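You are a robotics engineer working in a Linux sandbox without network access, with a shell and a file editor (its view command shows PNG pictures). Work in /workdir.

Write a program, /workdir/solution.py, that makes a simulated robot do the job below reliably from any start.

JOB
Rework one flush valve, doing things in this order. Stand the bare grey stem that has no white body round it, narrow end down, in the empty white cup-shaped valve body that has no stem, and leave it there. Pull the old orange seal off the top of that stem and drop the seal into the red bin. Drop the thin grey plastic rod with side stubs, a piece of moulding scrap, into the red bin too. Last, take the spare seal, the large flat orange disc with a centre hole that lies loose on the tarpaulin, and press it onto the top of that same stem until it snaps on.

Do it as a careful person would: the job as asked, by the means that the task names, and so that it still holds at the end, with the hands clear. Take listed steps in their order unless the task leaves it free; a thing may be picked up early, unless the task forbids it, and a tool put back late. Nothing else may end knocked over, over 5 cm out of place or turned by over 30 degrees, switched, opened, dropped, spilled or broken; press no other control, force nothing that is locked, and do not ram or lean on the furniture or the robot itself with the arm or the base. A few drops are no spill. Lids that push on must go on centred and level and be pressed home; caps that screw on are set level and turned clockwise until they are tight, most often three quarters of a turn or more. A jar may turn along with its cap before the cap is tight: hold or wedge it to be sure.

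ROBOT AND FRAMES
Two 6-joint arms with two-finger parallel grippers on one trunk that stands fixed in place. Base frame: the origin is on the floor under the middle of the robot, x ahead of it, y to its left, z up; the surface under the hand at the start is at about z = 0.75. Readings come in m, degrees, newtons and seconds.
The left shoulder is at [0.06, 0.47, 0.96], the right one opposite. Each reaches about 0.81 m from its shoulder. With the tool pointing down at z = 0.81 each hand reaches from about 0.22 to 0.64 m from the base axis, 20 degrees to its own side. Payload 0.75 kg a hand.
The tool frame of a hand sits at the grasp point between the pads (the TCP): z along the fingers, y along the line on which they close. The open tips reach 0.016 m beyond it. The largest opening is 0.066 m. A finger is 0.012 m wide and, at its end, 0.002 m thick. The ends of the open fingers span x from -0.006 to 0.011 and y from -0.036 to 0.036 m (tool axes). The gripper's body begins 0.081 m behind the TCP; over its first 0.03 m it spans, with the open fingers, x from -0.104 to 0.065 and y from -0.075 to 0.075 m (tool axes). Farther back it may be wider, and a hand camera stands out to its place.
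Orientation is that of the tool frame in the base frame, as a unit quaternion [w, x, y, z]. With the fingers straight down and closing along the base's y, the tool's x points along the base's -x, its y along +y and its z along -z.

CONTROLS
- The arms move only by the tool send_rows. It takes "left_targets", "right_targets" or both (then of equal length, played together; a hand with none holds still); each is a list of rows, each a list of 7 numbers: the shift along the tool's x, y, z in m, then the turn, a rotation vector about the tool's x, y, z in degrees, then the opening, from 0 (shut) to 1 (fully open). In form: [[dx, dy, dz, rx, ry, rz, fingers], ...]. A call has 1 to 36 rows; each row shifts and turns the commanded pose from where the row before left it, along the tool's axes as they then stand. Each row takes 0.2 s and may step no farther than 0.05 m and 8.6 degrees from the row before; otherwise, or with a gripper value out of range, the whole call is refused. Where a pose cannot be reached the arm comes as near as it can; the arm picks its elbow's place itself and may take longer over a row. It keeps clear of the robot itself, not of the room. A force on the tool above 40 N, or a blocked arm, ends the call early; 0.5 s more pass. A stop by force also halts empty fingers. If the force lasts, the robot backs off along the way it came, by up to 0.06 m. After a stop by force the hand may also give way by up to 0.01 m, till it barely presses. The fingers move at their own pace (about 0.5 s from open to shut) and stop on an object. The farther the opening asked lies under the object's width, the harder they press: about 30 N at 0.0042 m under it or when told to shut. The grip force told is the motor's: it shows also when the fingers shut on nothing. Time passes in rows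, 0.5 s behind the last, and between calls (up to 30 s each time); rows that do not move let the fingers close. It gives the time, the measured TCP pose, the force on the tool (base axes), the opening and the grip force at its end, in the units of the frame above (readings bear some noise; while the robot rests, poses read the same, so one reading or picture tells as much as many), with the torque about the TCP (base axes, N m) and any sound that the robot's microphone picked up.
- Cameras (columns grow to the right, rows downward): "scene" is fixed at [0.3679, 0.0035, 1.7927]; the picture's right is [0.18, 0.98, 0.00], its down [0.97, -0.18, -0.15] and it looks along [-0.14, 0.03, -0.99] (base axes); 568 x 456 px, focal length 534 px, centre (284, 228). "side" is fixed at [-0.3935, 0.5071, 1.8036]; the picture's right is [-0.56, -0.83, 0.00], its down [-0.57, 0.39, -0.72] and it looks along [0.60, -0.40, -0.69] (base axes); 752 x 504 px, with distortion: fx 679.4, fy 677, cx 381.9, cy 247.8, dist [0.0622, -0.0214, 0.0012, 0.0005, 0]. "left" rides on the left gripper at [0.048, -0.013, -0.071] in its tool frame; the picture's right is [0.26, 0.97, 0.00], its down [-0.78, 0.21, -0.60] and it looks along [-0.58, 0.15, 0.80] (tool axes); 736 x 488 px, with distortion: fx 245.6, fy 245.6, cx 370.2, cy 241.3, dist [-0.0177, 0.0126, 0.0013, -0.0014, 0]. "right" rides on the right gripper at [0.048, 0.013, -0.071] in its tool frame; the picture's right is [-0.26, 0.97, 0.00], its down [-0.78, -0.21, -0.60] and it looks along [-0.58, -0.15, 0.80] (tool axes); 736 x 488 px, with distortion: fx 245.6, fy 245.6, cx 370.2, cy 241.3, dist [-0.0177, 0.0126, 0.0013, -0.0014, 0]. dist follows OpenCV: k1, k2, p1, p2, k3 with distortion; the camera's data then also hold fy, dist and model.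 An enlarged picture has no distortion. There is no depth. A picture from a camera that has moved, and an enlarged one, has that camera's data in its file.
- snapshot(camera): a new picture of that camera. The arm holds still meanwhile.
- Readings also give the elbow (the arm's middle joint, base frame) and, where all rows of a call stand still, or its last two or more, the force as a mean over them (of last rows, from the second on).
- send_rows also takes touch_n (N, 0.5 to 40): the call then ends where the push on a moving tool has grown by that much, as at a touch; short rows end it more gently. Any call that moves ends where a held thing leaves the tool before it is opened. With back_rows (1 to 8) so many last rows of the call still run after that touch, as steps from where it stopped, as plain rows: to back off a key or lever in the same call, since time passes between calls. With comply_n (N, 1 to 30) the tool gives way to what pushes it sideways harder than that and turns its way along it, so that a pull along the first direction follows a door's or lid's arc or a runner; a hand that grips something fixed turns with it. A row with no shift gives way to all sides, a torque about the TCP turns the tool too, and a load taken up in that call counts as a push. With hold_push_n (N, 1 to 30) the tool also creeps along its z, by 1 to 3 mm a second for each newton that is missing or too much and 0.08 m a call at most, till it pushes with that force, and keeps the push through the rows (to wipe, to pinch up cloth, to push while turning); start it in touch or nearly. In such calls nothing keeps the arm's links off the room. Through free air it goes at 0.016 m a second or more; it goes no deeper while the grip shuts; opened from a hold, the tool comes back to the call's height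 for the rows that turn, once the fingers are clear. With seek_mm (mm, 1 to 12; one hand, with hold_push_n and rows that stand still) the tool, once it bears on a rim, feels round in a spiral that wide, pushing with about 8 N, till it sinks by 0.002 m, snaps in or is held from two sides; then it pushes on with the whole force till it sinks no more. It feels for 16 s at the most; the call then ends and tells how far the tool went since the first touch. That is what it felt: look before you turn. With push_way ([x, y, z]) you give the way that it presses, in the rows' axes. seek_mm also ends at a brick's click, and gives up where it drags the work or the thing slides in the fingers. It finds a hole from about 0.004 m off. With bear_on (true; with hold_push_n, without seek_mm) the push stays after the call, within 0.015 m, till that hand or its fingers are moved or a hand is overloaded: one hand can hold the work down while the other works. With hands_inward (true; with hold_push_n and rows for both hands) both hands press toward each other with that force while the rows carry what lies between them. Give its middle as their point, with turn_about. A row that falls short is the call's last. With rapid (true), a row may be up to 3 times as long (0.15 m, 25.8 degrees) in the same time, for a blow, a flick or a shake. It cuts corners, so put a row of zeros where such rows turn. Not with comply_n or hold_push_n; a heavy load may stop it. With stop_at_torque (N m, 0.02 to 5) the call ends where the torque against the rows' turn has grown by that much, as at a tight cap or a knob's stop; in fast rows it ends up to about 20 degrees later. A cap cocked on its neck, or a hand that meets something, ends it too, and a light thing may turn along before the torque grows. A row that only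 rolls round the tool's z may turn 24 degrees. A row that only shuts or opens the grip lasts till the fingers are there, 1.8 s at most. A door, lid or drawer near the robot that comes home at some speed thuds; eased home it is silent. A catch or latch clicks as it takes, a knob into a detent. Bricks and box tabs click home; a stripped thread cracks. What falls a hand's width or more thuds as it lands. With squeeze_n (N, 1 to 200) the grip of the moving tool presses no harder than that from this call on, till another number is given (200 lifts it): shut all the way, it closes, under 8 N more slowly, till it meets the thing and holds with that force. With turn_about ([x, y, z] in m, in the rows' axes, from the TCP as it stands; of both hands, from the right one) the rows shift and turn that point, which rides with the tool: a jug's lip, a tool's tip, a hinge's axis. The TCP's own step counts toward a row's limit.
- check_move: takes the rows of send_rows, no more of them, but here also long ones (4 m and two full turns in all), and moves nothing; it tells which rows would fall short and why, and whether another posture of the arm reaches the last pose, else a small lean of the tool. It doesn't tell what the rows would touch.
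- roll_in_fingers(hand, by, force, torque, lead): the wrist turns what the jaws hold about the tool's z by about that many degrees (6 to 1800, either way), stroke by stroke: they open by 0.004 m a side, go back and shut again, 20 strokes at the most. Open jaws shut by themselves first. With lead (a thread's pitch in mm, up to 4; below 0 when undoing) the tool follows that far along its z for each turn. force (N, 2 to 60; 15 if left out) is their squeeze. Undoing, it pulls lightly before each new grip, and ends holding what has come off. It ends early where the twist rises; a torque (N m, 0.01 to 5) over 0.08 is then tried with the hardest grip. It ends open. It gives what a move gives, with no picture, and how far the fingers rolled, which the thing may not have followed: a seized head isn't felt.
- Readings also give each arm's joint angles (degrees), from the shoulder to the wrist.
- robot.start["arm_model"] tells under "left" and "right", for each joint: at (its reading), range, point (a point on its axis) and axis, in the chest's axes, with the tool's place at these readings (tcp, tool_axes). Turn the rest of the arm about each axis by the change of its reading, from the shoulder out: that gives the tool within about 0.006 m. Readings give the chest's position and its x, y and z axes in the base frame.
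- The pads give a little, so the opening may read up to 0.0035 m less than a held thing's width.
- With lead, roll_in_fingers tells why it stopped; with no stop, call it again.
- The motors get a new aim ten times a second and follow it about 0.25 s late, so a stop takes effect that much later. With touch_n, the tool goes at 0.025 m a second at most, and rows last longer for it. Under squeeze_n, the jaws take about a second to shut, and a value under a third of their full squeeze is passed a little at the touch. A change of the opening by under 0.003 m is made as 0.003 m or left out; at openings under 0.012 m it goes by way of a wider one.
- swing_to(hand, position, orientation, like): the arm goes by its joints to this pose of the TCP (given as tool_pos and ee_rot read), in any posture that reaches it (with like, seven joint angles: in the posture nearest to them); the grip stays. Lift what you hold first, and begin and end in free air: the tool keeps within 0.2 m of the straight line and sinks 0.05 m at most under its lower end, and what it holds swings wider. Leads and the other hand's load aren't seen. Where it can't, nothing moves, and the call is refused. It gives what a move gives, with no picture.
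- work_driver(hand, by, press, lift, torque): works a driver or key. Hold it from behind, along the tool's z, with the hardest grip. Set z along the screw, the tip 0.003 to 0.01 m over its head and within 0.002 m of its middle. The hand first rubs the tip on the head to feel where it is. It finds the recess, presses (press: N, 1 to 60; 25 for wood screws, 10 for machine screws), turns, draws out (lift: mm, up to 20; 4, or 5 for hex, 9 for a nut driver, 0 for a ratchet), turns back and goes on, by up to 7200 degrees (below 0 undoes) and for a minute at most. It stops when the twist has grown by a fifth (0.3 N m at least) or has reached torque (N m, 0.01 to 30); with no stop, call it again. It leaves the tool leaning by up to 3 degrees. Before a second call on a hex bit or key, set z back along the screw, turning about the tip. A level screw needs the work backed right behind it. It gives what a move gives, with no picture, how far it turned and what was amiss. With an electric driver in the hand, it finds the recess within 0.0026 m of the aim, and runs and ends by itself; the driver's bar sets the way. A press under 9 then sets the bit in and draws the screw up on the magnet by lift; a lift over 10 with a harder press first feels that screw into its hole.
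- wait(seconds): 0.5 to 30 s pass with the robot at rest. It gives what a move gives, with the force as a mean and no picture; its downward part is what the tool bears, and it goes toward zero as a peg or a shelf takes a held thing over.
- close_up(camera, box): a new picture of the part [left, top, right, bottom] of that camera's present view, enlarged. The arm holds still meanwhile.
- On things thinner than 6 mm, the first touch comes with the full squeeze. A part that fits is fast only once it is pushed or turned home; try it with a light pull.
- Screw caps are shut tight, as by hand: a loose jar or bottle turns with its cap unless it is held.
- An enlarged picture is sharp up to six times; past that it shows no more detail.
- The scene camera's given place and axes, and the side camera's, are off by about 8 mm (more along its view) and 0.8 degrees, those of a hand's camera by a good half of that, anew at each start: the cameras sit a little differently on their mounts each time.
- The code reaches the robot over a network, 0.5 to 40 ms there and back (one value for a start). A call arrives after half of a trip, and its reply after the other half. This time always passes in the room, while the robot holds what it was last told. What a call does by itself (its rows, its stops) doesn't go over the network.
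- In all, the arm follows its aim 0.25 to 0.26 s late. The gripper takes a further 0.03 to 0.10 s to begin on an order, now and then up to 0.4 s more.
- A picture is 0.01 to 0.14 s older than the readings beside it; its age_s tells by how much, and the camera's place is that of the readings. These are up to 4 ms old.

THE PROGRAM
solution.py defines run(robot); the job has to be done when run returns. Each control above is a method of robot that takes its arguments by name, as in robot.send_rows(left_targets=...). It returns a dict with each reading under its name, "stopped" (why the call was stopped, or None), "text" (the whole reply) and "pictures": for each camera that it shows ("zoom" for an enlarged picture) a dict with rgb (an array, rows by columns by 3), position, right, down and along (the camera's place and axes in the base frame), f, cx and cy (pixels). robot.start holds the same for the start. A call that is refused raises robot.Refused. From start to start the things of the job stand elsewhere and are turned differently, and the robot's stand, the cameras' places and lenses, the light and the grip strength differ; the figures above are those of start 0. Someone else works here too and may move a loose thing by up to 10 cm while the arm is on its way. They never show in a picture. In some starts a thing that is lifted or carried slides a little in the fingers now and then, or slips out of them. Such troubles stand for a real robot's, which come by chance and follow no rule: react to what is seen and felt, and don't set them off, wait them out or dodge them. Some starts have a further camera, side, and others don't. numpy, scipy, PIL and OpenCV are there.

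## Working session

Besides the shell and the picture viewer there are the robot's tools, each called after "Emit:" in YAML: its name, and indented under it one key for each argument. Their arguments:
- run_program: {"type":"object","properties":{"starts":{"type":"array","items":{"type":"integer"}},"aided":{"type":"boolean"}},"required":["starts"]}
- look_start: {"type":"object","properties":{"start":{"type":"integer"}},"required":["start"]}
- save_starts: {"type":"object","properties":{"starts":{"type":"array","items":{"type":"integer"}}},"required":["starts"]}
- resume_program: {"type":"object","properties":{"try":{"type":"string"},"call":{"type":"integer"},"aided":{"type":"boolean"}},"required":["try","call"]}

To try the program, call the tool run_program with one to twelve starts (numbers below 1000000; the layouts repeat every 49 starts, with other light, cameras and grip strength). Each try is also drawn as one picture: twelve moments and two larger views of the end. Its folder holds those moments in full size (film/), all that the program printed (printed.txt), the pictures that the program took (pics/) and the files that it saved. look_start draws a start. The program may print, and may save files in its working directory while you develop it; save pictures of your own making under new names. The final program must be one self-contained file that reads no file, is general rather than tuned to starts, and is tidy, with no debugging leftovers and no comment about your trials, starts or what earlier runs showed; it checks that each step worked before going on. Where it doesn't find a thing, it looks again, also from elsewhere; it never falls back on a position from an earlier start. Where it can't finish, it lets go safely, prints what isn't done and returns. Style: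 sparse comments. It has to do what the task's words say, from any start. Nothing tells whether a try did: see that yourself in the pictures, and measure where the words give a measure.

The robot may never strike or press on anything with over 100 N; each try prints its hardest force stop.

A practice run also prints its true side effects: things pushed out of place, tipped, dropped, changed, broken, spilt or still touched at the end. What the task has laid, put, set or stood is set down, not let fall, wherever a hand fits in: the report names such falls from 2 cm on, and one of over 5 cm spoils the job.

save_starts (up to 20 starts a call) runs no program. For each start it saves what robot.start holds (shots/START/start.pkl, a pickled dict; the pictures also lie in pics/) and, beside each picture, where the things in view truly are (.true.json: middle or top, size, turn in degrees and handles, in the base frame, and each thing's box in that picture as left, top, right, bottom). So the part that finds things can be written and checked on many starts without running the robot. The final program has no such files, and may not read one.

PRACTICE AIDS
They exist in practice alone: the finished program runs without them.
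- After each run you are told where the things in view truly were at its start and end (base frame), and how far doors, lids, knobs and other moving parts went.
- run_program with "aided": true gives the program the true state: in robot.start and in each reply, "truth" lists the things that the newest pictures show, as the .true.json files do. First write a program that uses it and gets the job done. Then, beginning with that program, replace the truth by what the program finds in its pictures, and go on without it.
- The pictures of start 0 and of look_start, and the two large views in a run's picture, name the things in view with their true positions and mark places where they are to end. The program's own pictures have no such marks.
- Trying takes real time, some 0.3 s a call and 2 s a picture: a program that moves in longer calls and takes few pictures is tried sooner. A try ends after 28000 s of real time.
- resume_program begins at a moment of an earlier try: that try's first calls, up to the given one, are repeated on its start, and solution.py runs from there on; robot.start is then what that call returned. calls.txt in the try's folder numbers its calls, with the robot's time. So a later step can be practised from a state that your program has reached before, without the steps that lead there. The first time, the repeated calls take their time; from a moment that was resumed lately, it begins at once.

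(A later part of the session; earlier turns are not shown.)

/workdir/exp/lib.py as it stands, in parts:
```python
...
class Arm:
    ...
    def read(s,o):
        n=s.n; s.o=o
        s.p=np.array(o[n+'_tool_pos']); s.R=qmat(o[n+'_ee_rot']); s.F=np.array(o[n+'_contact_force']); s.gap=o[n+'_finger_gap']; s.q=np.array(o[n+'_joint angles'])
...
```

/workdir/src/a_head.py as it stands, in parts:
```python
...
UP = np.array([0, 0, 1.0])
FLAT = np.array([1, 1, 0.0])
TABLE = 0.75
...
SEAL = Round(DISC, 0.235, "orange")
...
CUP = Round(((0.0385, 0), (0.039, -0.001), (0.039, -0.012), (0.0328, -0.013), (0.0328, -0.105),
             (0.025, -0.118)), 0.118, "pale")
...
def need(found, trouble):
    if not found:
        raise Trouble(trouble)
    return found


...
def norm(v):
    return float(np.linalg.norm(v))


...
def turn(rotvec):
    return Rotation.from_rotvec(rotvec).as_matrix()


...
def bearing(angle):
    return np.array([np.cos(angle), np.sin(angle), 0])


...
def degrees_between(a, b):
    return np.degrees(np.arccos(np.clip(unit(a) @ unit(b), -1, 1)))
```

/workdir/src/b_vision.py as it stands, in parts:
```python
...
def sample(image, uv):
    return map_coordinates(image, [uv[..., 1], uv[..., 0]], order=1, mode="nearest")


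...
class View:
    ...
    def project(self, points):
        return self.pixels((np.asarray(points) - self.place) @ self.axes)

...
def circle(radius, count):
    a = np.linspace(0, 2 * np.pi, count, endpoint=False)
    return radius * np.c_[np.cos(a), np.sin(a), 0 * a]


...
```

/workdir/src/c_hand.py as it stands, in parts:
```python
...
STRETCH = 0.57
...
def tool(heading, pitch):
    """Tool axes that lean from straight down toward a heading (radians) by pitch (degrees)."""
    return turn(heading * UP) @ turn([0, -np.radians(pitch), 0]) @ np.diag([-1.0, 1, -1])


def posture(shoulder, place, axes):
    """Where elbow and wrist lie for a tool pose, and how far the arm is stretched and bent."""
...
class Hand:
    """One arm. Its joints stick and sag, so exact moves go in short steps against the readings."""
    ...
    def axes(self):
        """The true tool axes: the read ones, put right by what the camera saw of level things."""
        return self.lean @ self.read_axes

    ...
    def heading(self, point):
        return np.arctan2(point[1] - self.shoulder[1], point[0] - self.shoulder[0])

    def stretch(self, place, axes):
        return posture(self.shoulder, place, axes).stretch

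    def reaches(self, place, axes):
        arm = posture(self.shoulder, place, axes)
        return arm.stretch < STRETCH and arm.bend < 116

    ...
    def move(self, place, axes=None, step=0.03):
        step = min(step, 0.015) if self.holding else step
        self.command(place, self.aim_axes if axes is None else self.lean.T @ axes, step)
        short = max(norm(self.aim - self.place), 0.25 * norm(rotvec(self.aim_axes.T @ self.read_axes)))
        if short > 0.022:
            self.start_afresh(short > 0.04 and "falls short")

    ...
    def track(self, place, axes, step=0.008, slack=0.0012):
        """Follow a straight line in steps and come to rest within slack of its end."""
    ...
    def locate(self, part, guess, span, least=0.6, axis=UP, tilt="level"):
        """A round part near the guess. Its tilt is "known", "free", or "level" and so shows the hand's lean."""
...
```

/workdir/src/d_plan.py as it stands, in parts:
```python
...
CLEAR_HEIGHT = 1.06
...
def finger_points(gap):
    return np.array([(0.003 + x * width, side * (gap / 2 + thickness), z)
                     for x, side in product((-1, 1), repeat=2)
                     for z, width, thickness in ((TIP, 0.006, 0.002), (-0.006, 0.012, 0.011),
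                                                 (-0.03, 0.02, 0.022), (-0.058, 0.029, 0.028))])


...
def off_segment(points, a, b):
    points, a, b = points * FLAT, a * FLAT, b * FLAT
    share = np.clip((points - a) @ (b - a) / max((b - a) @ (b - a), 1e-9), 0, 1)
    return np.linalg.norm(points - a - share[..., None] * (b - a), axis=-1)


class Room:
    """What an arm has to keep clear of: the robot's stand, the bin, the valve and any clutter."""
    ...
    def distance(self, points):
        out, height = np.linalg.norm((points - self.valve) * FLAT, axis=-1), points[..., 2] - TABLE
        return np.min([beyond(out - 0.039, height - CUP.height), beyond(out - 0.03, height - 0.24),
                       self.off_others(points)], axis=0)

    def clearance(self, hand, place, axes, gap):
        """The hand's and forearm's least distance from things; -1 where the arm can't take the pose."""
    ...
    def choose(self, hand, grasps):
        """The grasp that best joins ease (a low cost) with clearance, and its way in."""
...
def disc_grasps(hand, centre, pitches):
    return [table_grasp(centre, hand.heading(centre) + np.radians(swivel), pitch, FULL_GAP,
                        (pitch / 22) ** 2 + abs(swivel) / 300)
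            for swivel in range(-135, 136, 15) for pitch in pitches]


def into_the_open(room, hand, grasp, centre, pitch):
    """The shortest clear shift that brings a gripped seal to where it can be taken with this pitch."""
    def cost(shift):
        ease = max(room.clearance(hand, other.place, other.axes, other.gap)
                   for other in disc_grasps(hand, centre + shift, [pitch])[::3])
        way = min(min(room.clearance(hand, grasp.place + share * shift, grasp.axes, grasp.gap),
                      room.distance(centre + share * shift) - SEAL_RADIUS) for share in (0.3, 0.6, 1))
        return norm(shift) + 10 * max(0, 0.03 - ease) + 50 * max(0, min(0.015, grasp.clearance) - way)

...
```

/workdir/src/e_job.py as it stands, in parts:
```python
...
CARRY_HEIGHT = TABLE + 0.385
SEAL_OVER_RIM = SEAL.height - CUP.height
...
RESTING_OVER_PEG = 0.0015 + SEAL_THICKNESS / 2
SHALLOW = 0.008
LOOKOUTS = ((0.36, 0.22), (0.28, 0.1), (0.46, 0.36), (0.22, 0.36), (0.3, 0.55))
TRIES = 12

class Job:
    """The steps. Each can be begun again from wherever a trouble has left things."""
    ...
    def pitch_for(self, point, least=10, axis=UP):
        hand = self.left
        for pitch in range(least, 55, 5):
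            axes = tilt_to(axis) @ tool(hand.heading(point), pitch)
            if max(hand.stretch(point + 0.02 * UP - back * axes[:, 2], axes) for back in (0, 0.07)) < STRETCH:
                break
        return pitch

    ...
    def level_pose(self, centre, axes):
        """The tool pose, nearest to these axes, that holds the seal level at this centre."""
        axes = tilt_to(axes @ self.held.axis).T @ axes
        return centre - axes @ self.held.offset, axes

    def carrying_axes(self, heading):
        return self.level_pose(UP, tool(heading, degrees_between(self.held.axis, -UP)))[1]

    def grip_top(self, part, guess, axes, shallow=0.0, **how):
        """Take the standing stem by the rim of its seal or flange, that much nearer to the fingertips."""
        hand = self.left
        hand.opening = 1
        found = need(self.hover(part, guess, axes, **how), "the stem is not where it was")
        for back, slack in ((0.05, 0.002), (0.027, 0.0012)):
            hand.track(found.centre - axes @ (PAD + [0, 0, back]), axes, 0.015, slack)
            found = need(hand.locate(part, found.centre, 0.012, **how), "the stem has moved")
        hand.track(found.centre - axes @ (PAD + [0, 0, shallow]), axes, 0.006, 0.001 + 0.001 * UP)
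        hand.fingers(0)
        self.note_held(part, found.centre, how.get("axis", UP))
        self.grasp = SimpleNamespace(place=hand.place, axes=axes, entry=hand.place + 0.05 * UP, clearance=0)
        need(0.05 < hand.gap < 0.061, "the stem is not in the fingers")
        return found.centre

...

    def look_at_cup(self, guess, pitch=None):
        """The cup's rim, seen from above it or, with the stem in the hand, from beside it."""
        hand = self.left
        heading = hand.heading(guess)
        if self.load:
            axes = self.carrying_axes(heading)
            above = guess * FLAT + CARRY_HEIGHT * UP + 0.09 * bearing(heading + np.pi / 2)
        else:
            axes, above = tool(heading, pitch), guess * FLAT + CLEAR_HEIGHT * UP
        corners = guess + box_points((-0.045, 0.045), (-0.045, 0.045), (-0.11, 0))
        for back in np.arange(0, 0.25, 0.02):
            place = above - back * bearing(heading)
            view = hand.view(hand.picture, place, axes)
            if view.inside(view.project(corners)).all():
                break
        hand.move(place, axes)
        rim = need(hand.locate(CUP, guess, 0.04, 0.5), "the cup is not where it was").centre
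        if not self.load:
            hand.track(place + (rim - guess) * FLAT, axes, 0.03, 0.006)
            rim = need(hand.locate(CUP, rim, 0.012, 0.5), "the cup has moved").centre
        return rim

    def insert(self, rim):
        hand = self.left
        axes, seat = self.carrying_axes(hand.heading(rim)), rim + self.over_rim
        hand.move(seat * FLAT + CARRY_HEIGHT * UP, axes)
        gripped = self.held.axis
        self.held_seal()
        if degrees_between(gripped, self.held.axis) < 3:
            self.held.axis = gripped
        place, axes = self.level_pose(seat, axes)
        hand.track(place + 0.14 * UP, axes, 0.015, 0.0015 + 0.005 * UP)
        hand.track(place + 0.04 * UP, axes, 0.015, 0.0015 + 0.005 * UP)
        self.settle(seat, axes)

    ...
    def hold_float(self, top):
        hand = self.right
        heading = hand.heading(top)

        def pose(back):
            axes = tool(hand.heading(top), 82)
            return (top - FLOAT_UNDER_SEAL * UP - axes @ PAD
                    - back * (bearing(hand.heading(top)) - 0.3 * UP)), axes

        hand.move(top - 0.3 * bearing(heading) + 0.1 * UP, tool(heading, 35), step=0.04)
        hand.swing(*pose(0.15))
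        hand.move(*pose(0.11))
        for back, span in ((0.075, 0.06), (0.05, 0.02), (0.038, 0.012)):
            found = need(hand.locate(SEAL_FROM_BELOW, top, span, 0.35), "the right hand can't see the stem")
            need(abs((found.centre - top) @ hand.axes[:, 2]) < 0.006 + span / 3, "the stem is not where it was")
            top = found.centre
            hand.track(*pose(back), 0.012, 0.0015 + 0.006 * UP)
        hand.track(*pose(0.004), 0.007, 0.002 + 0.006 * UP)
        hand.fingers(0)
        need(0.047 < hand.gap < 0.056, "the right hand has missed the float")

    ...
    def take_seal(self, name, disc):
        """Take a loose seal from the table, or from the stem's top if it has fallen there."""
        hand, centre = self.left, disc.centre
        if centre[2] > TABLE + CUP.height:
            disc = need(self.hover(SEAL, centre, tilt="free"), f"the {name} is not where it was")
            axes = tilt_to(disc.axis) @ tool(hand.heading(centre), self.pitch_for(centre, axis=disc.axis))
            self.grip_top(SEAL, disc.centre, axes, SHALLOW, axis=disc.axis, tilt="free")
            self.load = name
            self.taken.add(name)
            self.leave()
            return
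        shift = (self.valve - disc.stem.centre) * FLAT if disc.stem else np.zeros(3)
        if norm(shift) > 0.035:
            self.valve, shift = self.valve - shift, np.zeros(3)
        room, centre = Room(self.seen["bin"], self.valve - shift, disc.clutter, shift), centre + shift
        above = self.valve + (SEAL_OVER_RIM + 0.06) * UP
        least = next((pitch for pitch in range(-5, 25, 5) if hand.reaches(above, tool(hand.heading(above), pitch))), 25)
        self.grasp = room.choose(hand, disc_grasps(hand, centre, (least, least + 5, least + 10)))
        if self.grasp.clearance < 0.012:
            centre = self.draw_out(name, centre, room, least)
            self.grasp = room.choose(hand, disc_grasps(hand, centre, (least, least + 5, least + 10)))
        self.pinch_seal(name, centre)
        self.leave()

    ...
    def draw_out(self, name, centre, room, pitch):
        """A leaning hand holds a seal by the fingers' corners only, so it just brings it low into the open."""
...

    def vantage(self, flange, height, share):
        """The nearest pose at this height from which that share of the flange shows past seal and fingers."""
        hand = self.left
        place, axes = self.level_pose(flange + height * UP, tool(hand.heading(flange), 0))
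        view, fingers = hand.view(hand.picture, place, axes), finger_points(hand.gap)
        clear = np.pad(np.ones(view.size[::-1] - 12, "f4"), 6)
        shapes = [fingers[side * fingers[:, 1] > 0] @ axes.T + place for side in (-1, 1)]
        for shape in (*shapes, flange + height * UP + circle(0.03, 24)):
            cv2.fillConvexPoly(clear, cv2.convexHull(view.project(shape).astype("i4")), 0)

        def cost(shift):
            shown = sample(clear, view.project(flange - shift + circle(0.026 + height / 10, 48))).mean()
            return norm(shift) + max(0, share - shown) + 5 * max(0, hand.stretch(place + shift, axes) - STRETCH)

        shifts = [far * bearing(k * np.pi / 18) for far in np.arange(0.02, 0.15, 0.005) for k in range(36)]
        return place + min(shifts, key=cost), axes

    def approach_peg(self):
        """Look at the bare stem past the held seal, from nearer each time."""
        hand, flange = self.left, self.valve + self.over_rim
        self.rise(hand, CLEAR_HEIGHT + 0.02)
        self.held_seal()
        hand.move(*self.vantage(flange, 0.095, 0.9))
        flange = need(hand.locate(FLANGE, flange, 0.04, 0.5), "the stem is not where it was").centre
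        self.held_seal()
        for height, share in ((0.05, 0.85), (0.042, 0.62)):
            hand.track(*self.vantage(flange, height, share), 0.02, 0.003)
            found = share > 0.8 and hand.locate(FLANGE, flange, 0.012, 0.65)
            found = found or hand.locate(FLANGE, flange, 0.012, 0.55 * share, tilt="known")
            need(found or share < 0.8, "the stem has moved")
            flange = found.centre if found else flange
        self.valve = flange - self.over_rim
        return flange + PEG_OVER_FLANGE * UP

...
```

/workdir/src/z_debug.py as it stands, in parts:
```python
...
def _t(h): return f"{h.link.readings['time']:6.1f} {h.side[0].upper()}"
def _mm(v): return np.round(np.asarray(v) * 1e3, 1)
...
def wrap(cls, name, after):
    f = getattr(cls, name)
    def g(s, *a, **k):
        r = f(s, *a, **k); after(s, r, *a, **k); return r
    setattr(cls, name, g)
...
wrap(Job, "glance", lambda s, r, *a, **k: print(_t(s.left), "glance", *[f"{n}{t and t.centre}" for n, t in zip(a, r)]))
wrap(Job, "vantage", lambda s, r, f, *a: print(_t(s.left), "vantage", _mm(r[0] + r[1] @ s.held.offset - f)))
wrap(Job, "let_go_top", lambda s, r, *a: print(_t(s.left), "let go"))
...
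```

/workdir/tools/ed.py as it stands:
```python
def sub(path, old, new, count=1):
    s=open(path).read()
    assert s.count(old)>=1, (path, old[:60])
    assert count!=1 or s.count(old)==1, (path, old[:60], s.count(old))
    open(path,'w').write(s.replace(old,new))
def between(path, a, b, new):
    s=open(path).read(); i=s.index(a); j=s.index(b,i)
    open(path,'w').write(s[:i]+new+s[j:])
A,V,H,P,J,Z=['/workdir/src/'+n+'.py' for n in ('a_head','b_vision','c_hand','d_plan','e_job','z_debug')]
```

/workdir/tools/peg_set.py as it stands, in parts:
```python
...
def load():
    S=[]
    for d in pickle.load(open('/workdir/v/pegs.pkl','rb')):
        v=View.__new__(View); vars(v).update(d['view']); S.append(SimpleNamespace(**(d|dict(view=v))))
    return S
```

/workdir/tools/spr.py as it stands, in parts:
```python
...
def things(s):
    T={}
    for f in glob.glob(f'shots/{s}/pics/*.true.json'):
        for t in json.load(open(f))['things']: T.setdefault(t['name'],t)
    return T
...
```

View /workdir/v/g.png

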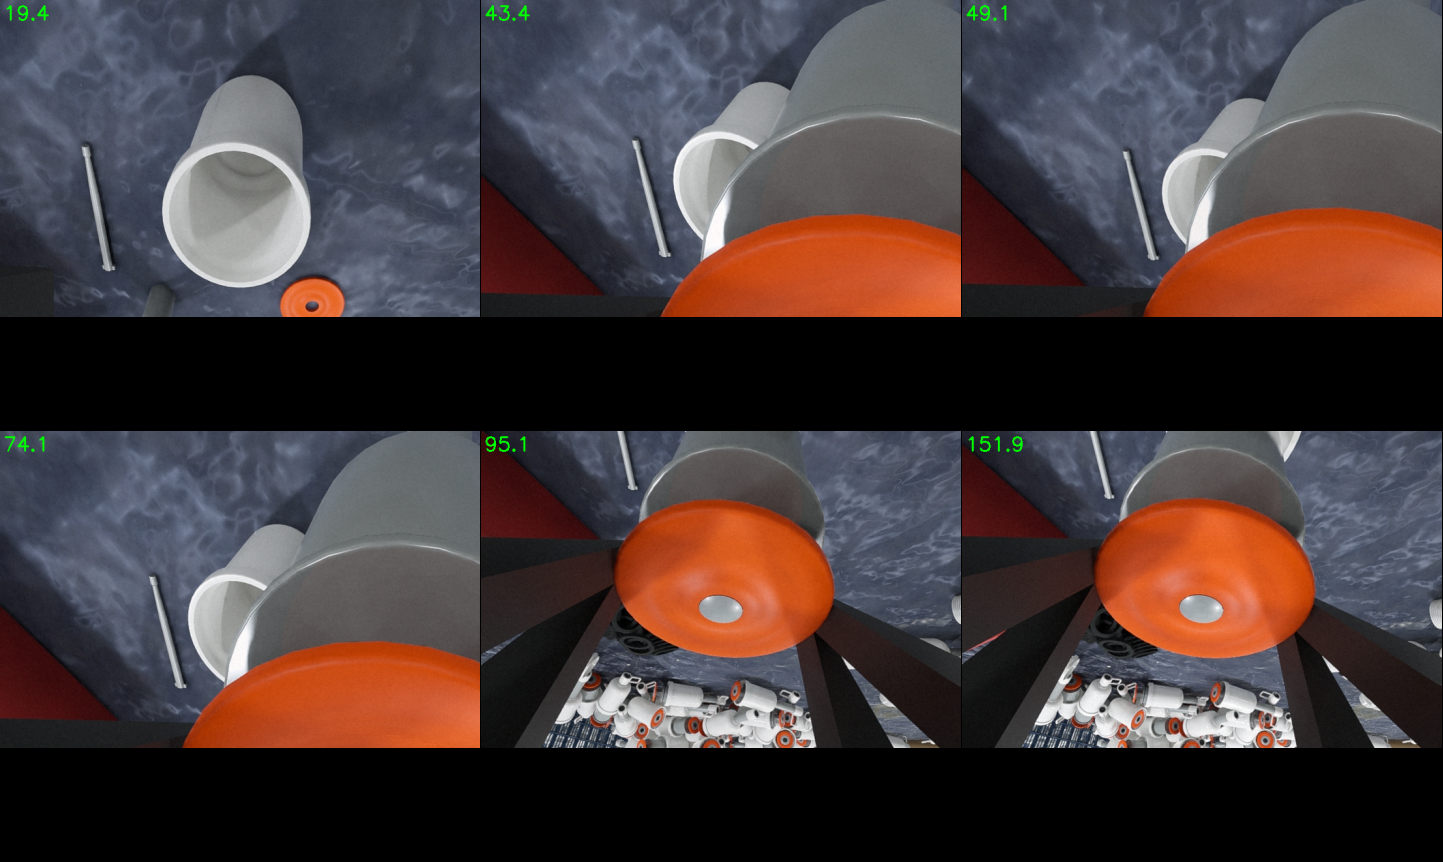

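```bash
cd /workdir && grep -B12 -A8 "Trouble" runs/064_start1210/trace.txt | grep -v nudge | sed 's/  */ /g' | cut -c1-150; echo; grep -B24 -A22 "Trouble" runs/064_start1188/trace.txt | grep -v "nudge\|ease" | sed 's/  */ /g' | cut -c1-150
```

```text
 108.2 L fingers 1 0.0659 [0.3474 0.1962 0.9936] F [-2.2 3.1 -1.1]
 108.2 L locate SEAL [0.3463 0.1954 0.9855] d [ 0.4 -1.3 0. ] n [0. 0.] fit 1.00
 109.8 L track [0.3458 0.1954 1.0015] err [ 0.2 -0.2 -0.8] off [ 0.4 -1.8 4.6] F [-3.7 4.6 -7.1]
 109.8 L locate SEAL [0.3466 0.195 0.9861] d [ 0.2 -0.4 0.7] n [0. 0.] fit 1.00
 113.5 L track [0.3418 0.1961 1.0353] err [ 0.1 -0.3 -0.1] off [-0.4 -0.2 10.9] F [ 2.6 -1.1 -7.4]
 113.5 L let go
 115.9 L locate SEAL [0.3467 0.1952 0.9858] d [ 2. -1.4 0. ] n [ 0.8 -0.5] fit 0.91
 115.9 L locate CUP [0.3478 0.1948 0.8699] d [ 1.1 -0.4 1.2] n [0. 0.] fit 0.59
 121.8 R swing [0.2874 0.0581 0.9741] [66.5, 21.6, 0.0, 113.5, -0.9, -36.3, 0.5]
 122.7 R locate SEAL_FROM_BELOW [0.4049 0.1931 0.9858] d [58.2 -2.1 0. ] n [ 2.6 -1. ] fit 0.48
 128.3 R track [0.3705 0.1269 0.9552] err [-0. 0.4 0.4] off [ 3.3 1.6 10.6] F [ -9. -14.6 2.8]
 128.3 R locate SEAL_FROM_BELOW [0.3877 0.1818 0.9854] d [-17.2 -11.3 -0.3] n [ 5.2 -2.1] fit 0.60
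Trouble: the stem is not where it was.
 128.3 L ease [0.339 0.2015 1.0778] F [-5. 4.4 -2.5]
 130.2 L fingers 1 0.0659 [0.339 0.2015 1.0778] F [-4.6 3.5 -1.8]
 130.2 R ease [0.3715 0.1275 0.9554] F [ -6.9 -11.7 2.2]
 131.5 R fingers 1 0.0659 [0.3717 0.1275 0.9555] F [-6.5 -9.4 2.7]
 140.8 R swing [ 0.2572 -0.0964 1.0805] [62.0, -5.5, 0.0, 96.8, 0.4, 61.3, -0.2]
 143.5 L recovered at call 169 load None
 145.5 L glance bin[ 0.3047 -0.168 0.75 ]
 145.5 L glance spare[0.4885 0.2079 0.752 ] sprue[0.2387 0.1325 0.753 ]

 216.2 L fingers 1 0.0661 [ 0.3777 -0.1775 0.9386] F [-8.7 17.4 1.6]
== bin_sprue done at call 215, 221 s
 221.4 L glance spare[0.5778 0.1569 0.752 ]
 221.4 L grasp clear -1.000 cost 0.00 gap 0.066 z [ 0. 0. -1.] y [0.5433 0.8396 0. ] entry [ 0. 0. 274.]
 221.4 L grasp clear 0.032 cost 0.61 gap 0.066 z [ 0.0542 -0.2531 -0.9659] y [0.9778 0.2095 0. ] entry [ 0. 160. 272.5]
 233.6 L track [0.5587 0.2053 0.8875] err [-0.9 -0.8 -3.8] off [ 2.4 3.7 -17.7] F [-20.4 9.3 -1. ]
 233.6 L locate SPARE [0.5521 0.1523 0.7533] d [-6.2 4.8 1.3] n [-1.7 1.4] fit 1.00
 239.4 L track [0.5525 0.1506 0.8288] err [ 0.1 -1.4 0.8] off [ 2.6 5.5 -20.5] F [-18.4 10.6 3. ]
 239.4 L locate SPARE [0.5525 0.1528 0.7559] d [0.4 0.5 2.5] n [ 0.2 -0.2] fit 0.98
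 241.6 L track [0.5528 0.1512 0.8014] err [-0.6 -1.5 0. ] off [ 0.4 10.3 -23.7] F [ 5. -2.6 5.4]
 241.6 L locate SPARE [0.5518 0.1531 0.7545] d [-0.7 0.3 -1.4] n [-0. 0.2] fit 0.97
 243.2 L track [0.5521 0.1515 0.786 ] err [ 0.3 -0.7 0.4] off [ -0.2 12. -24. ] F [ 3.7 -2.7 5. ]
 248.3 L bear at [0.9 0.7 1.8] free 5.8 F [ 5.1 -2.1 13.5] off [ -1.5 10.1 -28.4]
 253.4 L fingers 0 0.056 [0.552 0.1527 0.7721] F [15.5 -8.3 0.5]
 257.1 L track [0.552 0.1527 0.7801] err [0.9 0.6 2. ] off [6.5 6.2 2. ] F [ 19.3 -10.7 -5.4]
 263.0 L track [0.577 0.196 0.7801] err [ 1.7 -1.7 -0.4] off [ 1.8 10.5 -18.6] F [-21.4 7.8 2.6]
 267.4 L bear at [0.1 0.4 0. ] free 4 F [-23.5 11. 9.5] off [ -0.6 9.3 -23.8]
 272.7 L fingers 1.0 0.0658 [0.5742 0.1962 0.7726] F [-8.1 3.6 0.8]
 276.2 L track [0.5742 0.1962 0.8026] err [0.5 0. 1.2] off [7.9 5.7 4.8] F [13.2 -5.8 -6.3]
 284.4 L track [0.5337 0.221 1.04 ] err [0.5 0.9 0. ] off [ 3.6 -0. 4.7] F [-1.2 -0.6 -7.8]
 284.4 L grasp clear -1.000 cost 0.00 gap 0.066 z [ 0. 0. -1.] y [0.4707 0.8823 0. ] entry [ 0. 0. 274.]
Trouble: there is no room to take the spare.
 285.9 L fingers 1 0.0658 [0.5347 0.2222 1.0424] F [-2.4 0.1 -7.8]
 285.9 L recovered at call 288 load None
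 288.8 L glance spare[0.6007 0.2022 0.752 ]
 288.8 L grasp clear 0.041 cost 0.05 gap 0.066 z [ 0.077 -0.0409 -0.9962] y [0.4695 0.8829 0. ] entry [-50. 86.6 273.4]
 298.7 L track [0.5665 0.2228 0.8866] err [ 0.8 -0.2 0.6] off [ 4. 2.2 -16.9] F [-16.9 9.3 0. ]
 298.7 L locate SPARE [0.5755 0.1975 0.7544] d [-5.8 4.7 2.4] n [0.6 0.1] fit 1.00
 303.1 L track [0.5792 0.1955 0.829 ] err [0.2 0.1 0.5] off [ 3.2 4.6 -18.4] F [-21.3 11.6 2.4]
 303.1 L locate SPARE [0.5738 0.197 0.7533] d [-1.6 -0.4 -1.1] n [ 0. -0.3] fit 1.00
 305.6 L track [0.5775 0.195 0.7979] err [ 0.1 -0.8 -0.1] off [ -0.9 8.6 -22.3] F [ 4.1 -0.6 5.4]
 305.6 L locate SPARE [0.5728 0.1975 0.753 ] d [-1. 0.5 -0.3] n [-0.5 -0.2] fit 1.00
 307.1 L track [0.5765 0.1955 0.7836] err [ 0.1 -0.3 -0.8] off [ -0.8 9.1 -22.2] F [ 3.1 -1. 4.8]
 312.2 L bear at [ 0.3 -0. 0.4] free 5.3 F [11.3 -5.6 13.3] off [ -1.4 10.2 -25.8]
 317.3 L fingers 0 0.056 [0.5745 0.1964 0.7684] F [ 2.2 -2.1 0.3]
 320.7 L track [0.5745 0.1964 0.7984] err [ 0.8 0.2 -1.2] off [7.8 5.8 8.1] F [-2.4 0.3 -8.2]
 329.8 L track [0.535 0.2774 1.04 ] err [ 0.8 0.9 -0.5] off [ 2.3 -0.7 6.6] F [-0.5 -0.9 -8.3]
 331.1 L locate SEAL [0.5059 0.2922 1.0755] d [-0.6 0.3 0.6] n [-2.2 0.9] fit 0.92
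 331.1 L vantage [35. 0. 95.]
 333.8 L locate FLANGE [0.3946 0.1757 0.9649] d [-4.7 0.9 0.8] n [-0. -1.8] fit 0.88
 333.8 L locate SEAL [0.4305 0.1792 1.0687] d [ 0. -0. 0.] n [0.4 3.3] fit 0.93
```

```bash
cd /workdir && cat tools/t_plan6.py | head -50; grep -A14 "143.5 L recovered" runs/064_start1210/trace.txt | grep " R " | sed 's/  */ /g' | cut -c1-130; for r in runs/064_*; do echo "$r: $(grep 'FROM_BELOW' $r/trace.txt | sed 's/.*NONE.*/none/; s/.* d \[\([^]]*\)\].* fit/[\1] f/' | tr -s ' ' | tr '\n' ' ' | cut -c1-200)"; done
```

```text
from tools.env2 import *
import time
class Rb: pass
def mk(s):
    r=Rb(); r.start=start(s); return Job(r)
pit=lambda g: degrees_between(g.axes[:,2],-UP)*np.sign(g.axes[:,2]@bearing(g.heading))
def plan(h,room,c,tag):
    t=time.time()
    g=room.choose(h,disc_grasps(h,c,(-5,0,5)))
    if g.clearance>=0.012: print(tag,f'direct {g.clearance*1e3:.0f}'); return
    g=room.choose(h,disc_grasps(h,c,range(-45,51,5)))
    if g.clearance<0.012 and norm((c-room.valve)*FLAT)<0.13:
        sh=out_of_the_way(room,h,c); r=copy(room); r.valve=room.valve+sh
        print(tag,'slide',np.round(sh[:2]*1e3),f'{time.time()-t:.1f}s',end=' -> '); return plan(h,r,c,'')
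    sh=into_the_open(room,h,g,c,-5)
    g2=room.choose(h,disc_grasps(h,c+sh,(-5,0,5)))
    print(tag,f'pitch {pit(g):.0f} swivel {np.degrees(g.heading-h.heading(c)):.0f} clear {g.clearance*1e3:.0f} shift {np.round(sh[:2]*1e3)} then {g2.clearance*1e3:.0f} {time.time()-t:.1f}s')
for s in (23,):
    T=things(s); j=mk(s); h=j.left
    c=np.r_[T['spare seal']['centre'][:2],TABLE+.002]
    b=SimpleNamespace(centre=np.r_[T['reject bin']['centre'][:2],TABLE],yaw=0.)
    v=np.r_[T['take-apart flush valve']['centre'][:2],TABLE+.118]
    room=Room(b,v); plan(h,room,c,s)
    for d in (0.057,0.075,0.1):
        for a in range(0,360,45): plan(h,room,v*FLAT+(TABLE+.002)*UP+d*bearing(np.radians(a)),(d,a))
 154.9 R swing [0.2889 0.0568 0.9739] [66.4, 21.6, 0.0, 113.7, -0.7, -36.6, 0.4]
 155.9 R locate SEAL_FROM_BELOW [0.3952 0.1771 0.985 ] d [ 47.6 -16.7 0. ] n [-0.1 0.7] fit 0.74
 160.7 R track [0.3609 0.1109 0.9545] err [-0.5 1.2 -0.3] off [ 3.4 1.7 11. ] F [ -8.6 -15.1 3.3]
 160.7 R locate SEAL_FROM_BELOW [0.3901 0.1805 0.9847] d [-5.1 3.4 -0.3] n [ 0.1 -0.7] fit 0.85
 163.1 R track [0.3677 0.1363 0.9467] err [ 0.8 0.2 -0.8] off [-0.2 3.8 11.8] F [ -6.6 -16. 3. ]
 163.1 R locate SEAL_FROM_BELOW [0.3865 0.1814 0.9851] d [-3.6 0.9 0.4] n [0.4 0.1] fit 0.72
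 164.1 R track [0.3697 0.1478 0.9434] err [-0.7 0.1 -0. ] off [ 0.4 3.7 11.8] F [ -8.7 -17. 2.6]
 168.6 R track [0.3849 0.1782 0.9332] err [ 0.6 0.6 -0.2] off [ 3.4 1.7 13.3] F [-10.3 -17.6 3.7]
 170.1 R fingers 0 0.0515 [0.3864 0.179 0.933 ] F [ -9.2 -14.9 3.9]
runs/064_start1182: [21.7 -8.4 4.4] f 0.85 [-1.5 0.4 0.2] f 0.82 [-1.2 0.5 0.6] f 0.61 
runs/064_start1183: [-0.5 3.3 1.2] f 0.67 [-0. -2. -0.2] f 0.86 [ 0.3 -0.2 0.2] f 0.70 
runs/064_start1186: [ 6.3 -9.7 4.4] f 0.84 [-1.6 -0.5 -0.2] f 0.85 [-1. 0.1 0. ] f 0.66 
runs/064_start1187: [-6.1 3.6 5.4] f 0.84 [ 0.1 -1.2 -0.3] f 0.87 [-0. -0. 0.1] f 0.69 
runs/064_start1188: [-12.9 9.9 4. ] f 0.84 [-0.3 -1.8 0.5] f 0.88 [ 0.9 -1.7 -0.4] f 0.71 
runs/064_start1190: [-4.6 3.9 -9. ] f 0.85 [ 0.9 -1.3 0.4] f 0.82 [ 0.4 -0.5 -0.1] f 0.68 
runs/064_start1192: [3.6 0.6 1.7] f 0.84 [-1.1 -0.8 1.3] f 0.85 [-0.6 -0.6 -0.2] f 0.71 
runs/064_start1193: [-9. 11.5 -1.4] f 0.78 [ 0.2 -2.3 1.1] f 0.85 [-0. -0.2 0. ] f 0.70 
runs/064_start1194: [ 22.5 -11.8 6.6] f 0.85 [-1.7 0.2 -0.1] f 0.82 [-1.6 0.8 0.5] f 0.68 
runs/064_start1199: [ 23.5 -2.9 -11.8] f 0.78 [-2.2 -0.2 0.5] f 0.87 [-0.9 0.1 -0.3] f 0.69 
runs/064_start1203: [-5.8 4.6 -7. ] f 0.71 [ 0.3 -1.6 0.2] f 0.88 [ 0.4 -0.2 0.3] f 0.66 
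runs/064_start1210: [58.2 -2.1 0. ] f 0.48 [-17.2 -11.3 -0.3] f 0.60 [ 47.6 -16.7 0. ] f 0.74 [-5.1 3.4 -0.3] f 0.85 [-3.6 0.9 0.4] f 0.72 
```

```bash
cd /workdir && cat > tools/st.py <<'E'
from tools.env2 import *
import base64, zlib
def job(run,name):
    g={}; exec(open(f'/workdir/runs/{run}/state_{name}.txt').read(),g)
    d=pickle.loads(zlib.decompress(base64.b64decode(g['RESUME'][2])))
    j=Job.__new__(Job); j.link=SimpleNamespace(readings=d.pop('readings'))
    for k in ('left','right'):
        h=Hand.__new__(Hand); vars(h).update(d[k],link=j.link); d[k]=h
    vars(j).update(d); return j
E
python3 - <<'E'
from tools.st import *
j=job('064_start1188','call288'); h=j.left
disc=j.seen['spare']; print(j.valve, disc.centre, disc.stem.centre, len(disc.clutter))
shift=(j.valve-disc.stem.centre)*FLAT
room=Room(j.seen['bin'],j.valve-shift,disc.clutter,shift); c=disc.centre+shift
above=j.valve+(SEAL_OVER_RIM+.06)*UP
least=next(p for p in range(-5,25,5) if h.reaches(above,tool(h.heading(above),p))); print('least',least,c)
g=room.choose(h,disc_grasps(h,c,range(-45,51,5)))
for far in (.05,.08,.11,.15):
  print(far,[int(1e3*max(room.clearance(h,o.place,o.axes,o.gap) for o in disc_grasps(h,c+far*bearing(k*np.pi/9),[least])[::3])) for k in range(18)])
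  print('   ',[int(1e3*min(min(room.clearance(h,g.place+s*far*bearing(k*np.pi/9),g.axes,g.gap),room.distance(c+s*far*bearing(k*np.pi/9))-.029) for s in (.3,.6,1))) for k in range(18)])
sh=into_the_open(room,h,g,c,least); print(sh)
for p in (-5,0,5,10):
    print(p,[round(posture(h.shoulder,o.place,o.axes).stretch,3) for o in disc_grasps(h,c+sh,[p])[::3]])
E
```

```text
[0.3993 0.1748 0.8701] [0.5778 0.1569 0.752 ] [0.4188 0.1842 0.962 ] 518
least -5 [0.5583 0.1475 0.752 ]
0.05 [-1000, -1000, -1000, 49, 52, 42, 33, 20, 7, -4, -8, -16, -1000, -1000, -1000, -1000, -1000, -1000]
    [-1000, -1000, 42, 43, 40, 35, 19, 4, -7, -14, -11, -3, -6, -5, -1000, -1000, -1000, -1000]
0.08 [-1000, -1000, -1000, -1000, 72, 57, 30, 8, -12, -15, -18, -22, -1000, -1000, -1000, -1000, -1000, -1000]
    [-1000, -1000, -1000, 50, 43, 35, 10, -13, -28, -32, -20, -23, -22, -1000, -1000, -1000, -1000, -1000]
0.11 [-1000, -1000, -1000, -1000, 88, 68, 36, 1, -21, -29, -22, -16, -1000, -1000, -1000, -1000, -1000, -1000]
    [-1000, -1000, -1000, 56, 47, 35, 10, -26, -31, -29, -35, -29, -24, -1000, -1000, -1000, -1000, -1000]
0.15 [-1000, -1000, -1000, -1000, 84, 88, 37, -8, -28, -30, -13, 8, -1000, -1000, -1000, -1000, -1000, -1000]
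    [-1000, -1000, -1000, -1000, 51, 36, 8, -19, -37, -41, -45, -23, -26, -1000, -1000, -1000, -1000, -1000]
[0.025  0.0433 0.    ]
-5 [0.58, 0.593, 0.607, 0.612, 0.607, 0.593, 0.58]
0 [0.591, 0.593, 0.595, 0.596, 0.595, 0.593, 0.591]
5 [0.602, 0.593, 0.584, 0.58, 0.584, 0.593, 0.602]
10 [0.616, 0.594, 0.571, 0.561, 0.571, 0.594, 0.616]
```

```bash
cd /workdir && cp -r src old/src_065pre && python3 - <<'E'
from tools.ed import *
# hold_float: one more look, wider search
sub(J,'''        for back, span in ((0.075, 0.06), (0.05, 0.02), (0.038, 0.012)):''','''        for back, span in ((0.1, 0.08), (0.075, 0.035), (0.05, 0.02), (0.038, 0.012)):''')
sub(J,'''< 0.006 + span / 3,''','''< 0.004 + span / 2,''')
# spare pitches
sub(J,'''        above = self.valve + (SEAL_OVER_RIM + 0.06) * UP
''','''        above = self.valve + (SEAL_OVER_RIM + 0.1) * UP
''')
sub(J,'''        self.grasp = room.choose(hand, disc_grasps(hand, centre, (least, least + 5, least + 10)))
        if self.grasp.clearance < 0.012:
            centre = self.draw_out(name, centre, room, least)
            self.grasp = room.choose(hand, disc_grasps(hand, centre, (least, least + 5, least + 10)))
''','''        upright = range(least, max(least, 0) + 11, 5)
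        self.grasp = room.choose(hand, disc_grasps(hand, centre, upright))
        if self.grasp.clearance < 0.012:
            centre = self.draw_out(name, centre, room, max(least, 0))
            self.grasp = room.choose(hand, disc_grasps(hand, centre, upright))
''')
sub(P,'''        ease = max(room.clearance(hand, other.place, other.axes, other.gap)
                   for other''','''        ease = max(min(room.clearance(hand, other.place + lift * UP, other.axes, other.gap) for lift in (0, 0.04))
                   for other''')
# one vantage for cup and flange
between(J,'''    def vantage(self, flange, height, share):''','''    def approach_peg(self):''','''    def flange_vantage(self, flange, height, share):
        pose = self.level_pose(flange + height * UP, tool(self.left.heading(flange), 0))
        return self.vantage(*pose, flange + circle(0.026 + height / 10, 48), share)

''')
sub(J,'''hand.move(*self.vantage(flange, 0.095, 0.9))''','''hand.move(*self.flange_vantage(flange, 0.095, 0.9))''')
sub(J,'''hand.track(*self.vantage(flange, height, share), 0.02, 0.003)''','''hand.track(*self.flange_vantage(flange, height, share), 0.02, 0.003)''')
sub(J,'''    def grip_top(self, part''','''    def vantage(self, place, axes, outline, share):
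        """The nearest pose as high as this one from which that share of an outline shows past fingers and load."""
        hand = self.left
        view, fingers = hand.view(hand.picture, place, axes), finger_points(hand.gap)
        clear = np.pad(np.ones(view.size[::-1] - 12, "f4"), 6)
        shapes = [fingers[side * fingers[:, 1] > 0] @ axes.T + place for side in (-1, 1)]
        if self.load:
            shapes.append(place + axes @ self.held.offset + (STEM_HULL if self.load == "stem" else circle(0.03, 24)))
        for shape in shapes:
            cv2.fillConvexPoly(clear, cv2.convexHull(view.project(shape).astype("i4")), 0)

        def cost(shift):
            shown = sample(clear, view.project(outline - shift)).mean()
            return norm(shift) + max(0, share - shown) + 5 * max(0, hand.stretch(place + shift, axes) - STRETCH)

        shifts = [far * bearing(k * np.pi / 18) for far in np.arange(0, 0.2, 0.005) for k in range(36)]
        return place + min(shifts, key=cost), axes

    def grip_top(self, part''')
E
grep -n "def between" -A12 tools/ed.py; grep -n "def approach_peg" -B8 src/e_job.py
```

```text
6:def between(path, a, b, new):
7-    s=open(path).read(); i=s.index(a); j=s.index(b,i)
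8-    open(path,'w').write(s[:i]+new+s[j:])
9-A,V,H,P,J,Z=['/workdir/src/'+n+'.py' for n in ('a_head','b_vision','c_hand','d_plan','e_job','z_debug')]
583-        return centre + shift
584-
585-    # -- the spare seal
586-
587-    def flange_vantage(self, flange, height, share):
588-        pose = self.level_pose(flange + height * UP, tool(self.left.heading(flange), 0))
589-        return self.vantage(*pose, flange + circle(0.026 + height / 10, 48), share)
590-
591:    def approach_peg(self):
```

```bash
cd /workdir && python3 - <<'E'
from tools.ed import *
between(J,'''    def look_at_cup(self, guess, pitch=None):''','''    def insert(self, rim):''','''    def look_at_cup(self, guess, pitch=None):
        """The cup's rim, seen by the empty hand or past the stem that it holds."""
        hand = self.left
        if self.load:
            height, axes = CARRY_HEIGHT, self.carrying_axes(hand.heading(guess))
        else:
            height, axes = CLEAR_HEIGHT, tool(hand.heading(guess), pitch)
        outline = guess + np.r_[circle(0.06, 36), circle(0.05, 24) - CUP.height * UP]
        place, axes = self.vantage(guess * FLAT + height * UP, axes, outline, 1)
        hand.move(place, axes)
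        rim = need(hand.locate(CUP, guess, 0.05, 0.55), "the cup is not where it was").centre
        if not self.load or norm(rim - guess) > 0.02:
            hand.track(place + (rim - guess) * FLAT, axes, 0.03, 0.006)
            rim = need(hand.locate(CUP, rim, 0.012, 0.55), "the cup has moved").centre
        return rim

''')
sub(J,'''SHALLOW = 0.008
''','''SHALLOW = 0.008
STEM_HULL = np.r_[circle(0.03, 24), circle(0.03, 24) - 0.1 * UP, circle(0.015, 24) - SEAL.height * UP]
''')
sub(Z,'''wrap(Job, "vantage", lambda s, r, f, *a: print(_t(s.left), "vantage", _mm(r[0] + r[1] @ s.held.offset - f)))''','''wrap(Job, "vantage", lambda s, r, p, *a: print(_t(s.left), "vantage", _mm(r[0] - p), "pitch", round(degrees_between(r[1][:, 2], -UP))))''')
E
python3 - <<'E'
from tools.st import *
import time
j=job('064_start1182','call44'); h=j.left
for load in (None,'stem'):
  j.load=load
  for cx in (.33,.39,.46):
    out=[]
    for p in (10,20,30,40,50):
        g=np.array([cx,.22,.868]); axes=tool(h.heading(g),p)
        outline = g + np.r_[circle(0.06, 36), circle(0.05, 24) - CUP.height * UP]
        p0=g*FLAT+(CARRY_HEIGHT if load else CLEAR_HEIGHT)*UP
        t=time.time(); pl,_=j.vantage(p0,axes,outline,1); d=(pl-p0)@turn(h.heading(g)*UP)
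        a=posture(h.shoulder,pl,axes)
        out.append(f'{p}:[{d[0]*1e3:.0f},{d[1]*1e3:.0f}] s{a.stretch:.2f} b{a.bend:.0f}')
    print(load,cx,*out,f'{time.time()-t:.2f}s')
print(j.held)
E
```

```text
None 0.33 10:[-21,-14] s0.43 b78 20:[-63,-41] s0.37 b68 30:[-130,-6] s0.31 b63 40:[-185,-42] s0.26 b68 50:[-190,-43] s0.23 b74 0.19s
None 0.39 10:[-22,-11] s0.46 b79 20:[-67,-34] s0.40 b67 30:[-129,-16] s0.33 b58 40:[-169,-87] s0.29 b57 50:[-186,-58] s0.25 b53 0.19s
None 0.46 10:[-23,-9] s0.51 b83 20:[-70,-28] s0.44 b67 30:[-130,-5] s0.36 b55 40:[-176,-71] s0.31 b49 50:[-181,-73] s0.28 b40 0.18s
stem 0.33 10:[7,-145] s0.52 b96 20:[-56,-182] s0.47 b85 30:[-89,-173] s0.43 b77 40:[-89,-173] s0.40 b70 50:[-89,-173] s0.37 b65 0.19s
stem 0.39 10:[-8,-165] s0.55 b98 20:[-42,-185] s0.51 b85 30:[-76,-180] s0.46 b74 40:[-106,-164] s0.41 b66 50:[0,0] s0.40 b40 0.21s
stem 0.46 10:[-66,162] s0.55 b98 20:[-60,-185] s0.53 b87 30:[-91,-172] s0.48 b73 40:[-91,-172] s0.45 b62 50:[-91,-172] s0.42 b52 0.19s
namespace(part='SEAL', offset=array([ 0.0031, -0.0002, -0.0006]), axis=array([-0.3361, -0.0044, -0.9418]))
```

```bash
cd /workdir && python3 - <<'E'
from tools.st import *
import time
src=open('src/e_job.py').read()
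j=job('064_start1182','call44'); h=j.left
import types
for r0,r1,share in ((.05,.04,.95),(.045,.035,.9)):
 print(r0,r1,share)
 for load in (None,'stem'):
  j.load=load
  for cx in (.33,.46):
    out=[]
    for p in (10,20,30,40,45):
        g=np.array([cx,.22,.868]); axes=tool(h.heading(g),p)
        outline = g + np.r_[circle(r0, 36), circle(r1, 24) - CUP.height * UP]
        p0=g*FLAT+(CARRY_HEIGHT if load else CLEAR_HEIGHT)*UP
        t=time.time(); pl,_=j.vantage(p0,axes,outline,share); d=(pl-p0)@turn(h.heading(g)*UP)
        a=posture(h.shoulder,pl,axes)
        out.append(f'{p}:[{d[0]*1e3:.0f},{d[1]*1e3:.0f}] s{a.stretch:.2f} b{a.bend:.0f}')
    print(load,cx,*out)
# pitches in use
for s in range(49):
    T=things(s); st=np.r_[T['pull-out valve stem']['centre'][:2],TABLE+.235]; cup=np.r_[T['take-apart flush valve']['centre'][:2],TABLE+.118]
    hand=h; heading = hand.heading(st); stem=st
    for pitch in range(j.pitch_for(stem + 0.015 * bearing(heading)), 60, 5):
        lifted = stem * FLAT + CARRY_HEIGHT * UP
        while hand.stretch(lifted, tool(heading, pitch)) > STRETCH:
            lifted = lifted - 0.01 * bearing(heading)
        passes = off_segment(cup, stem, lifted) > min(0.085, norm((cup - stem) * FLAT) - 0.005)
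        if passes and hand.stretch(cup * FLAT + CARRY_HEIGHT * UP, tool(hand.heading(cup), pitch)) < STRETCH: break
    print(pitch,end=' ')
E
```

```text
0.05 0.04 0.95
None 0.33 10:[-14,4] s0.44 b78 20:[-50,-33] s0.38 b68 30:[-115,-6] s0.31 b61 40:[-171,-39] s0.27 b63 45:[-180,-76] s0.26 b71
None 0.46 10:[-14,-6] s0.52 b83 20:[-56,-22] s0.45 b67 30:[-107,-43] s0.38 b55 40:[-171,-36] s0.31 b46 45:[-191,-41] s0.28 b43
stem 0.33 10:[6,-125] s0.52 b95 20:[-49,-158] s0.47 b84 30:[-89,-173] s0.43 b77 40:[-118,-155] s0.38 b73 45:[-89,-173] s0.39 b67
stem 0.46 10:[-51,125] s0.55 b98 20:[-52,-162] s0.53 b86 30:[-91,-172] s0.48 b73 40:[-120,-154] s0.43 b62 45:[-91,-172] s0.43 b57
0.045 0.035 0.9
None 0.33 10:[-5,1] s0.44 b79 20:[-44,-10] s0.39 b67 30:[-98,-22] s0.32 b59 40:[-156,-35] s0.27 b59 45:[-190,-43] s0.25 b71
None 0.46 10:[-4,2] s0.52 b84 20:[-44,-9] s0.46 b68 30:[-98,-21] s0.39 b54 40:[-161,-34] s0.31 b45 45:[-176,-71] s0.30 b44
stem 0.33 10:[6,-115] s0.52 b95 20:[-43,-139] s0.47 b83 30:[-89,-173] s0.43 b77 40:[-118,-155] s0.38 b73 45:[-89,-173] s0.39 b67
stem 0.46 10:[-45,111] s0.55 b98 20:[-46,-143] s0.53 b85 30:[-89,-168] s0.48 b73 40:[-120,-154] s0.43 b62 45:[-91,-172] s0.43 b57
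10 10 10 20 10 10 20 20 30 20 20 20 30 10 10 20 30 30 20 20 30 10 10 30 20 20 10 30 20 20 20 20 25 20 20 25 20 30 20 10 20 20 20 20 10 10 20 30 20 
```

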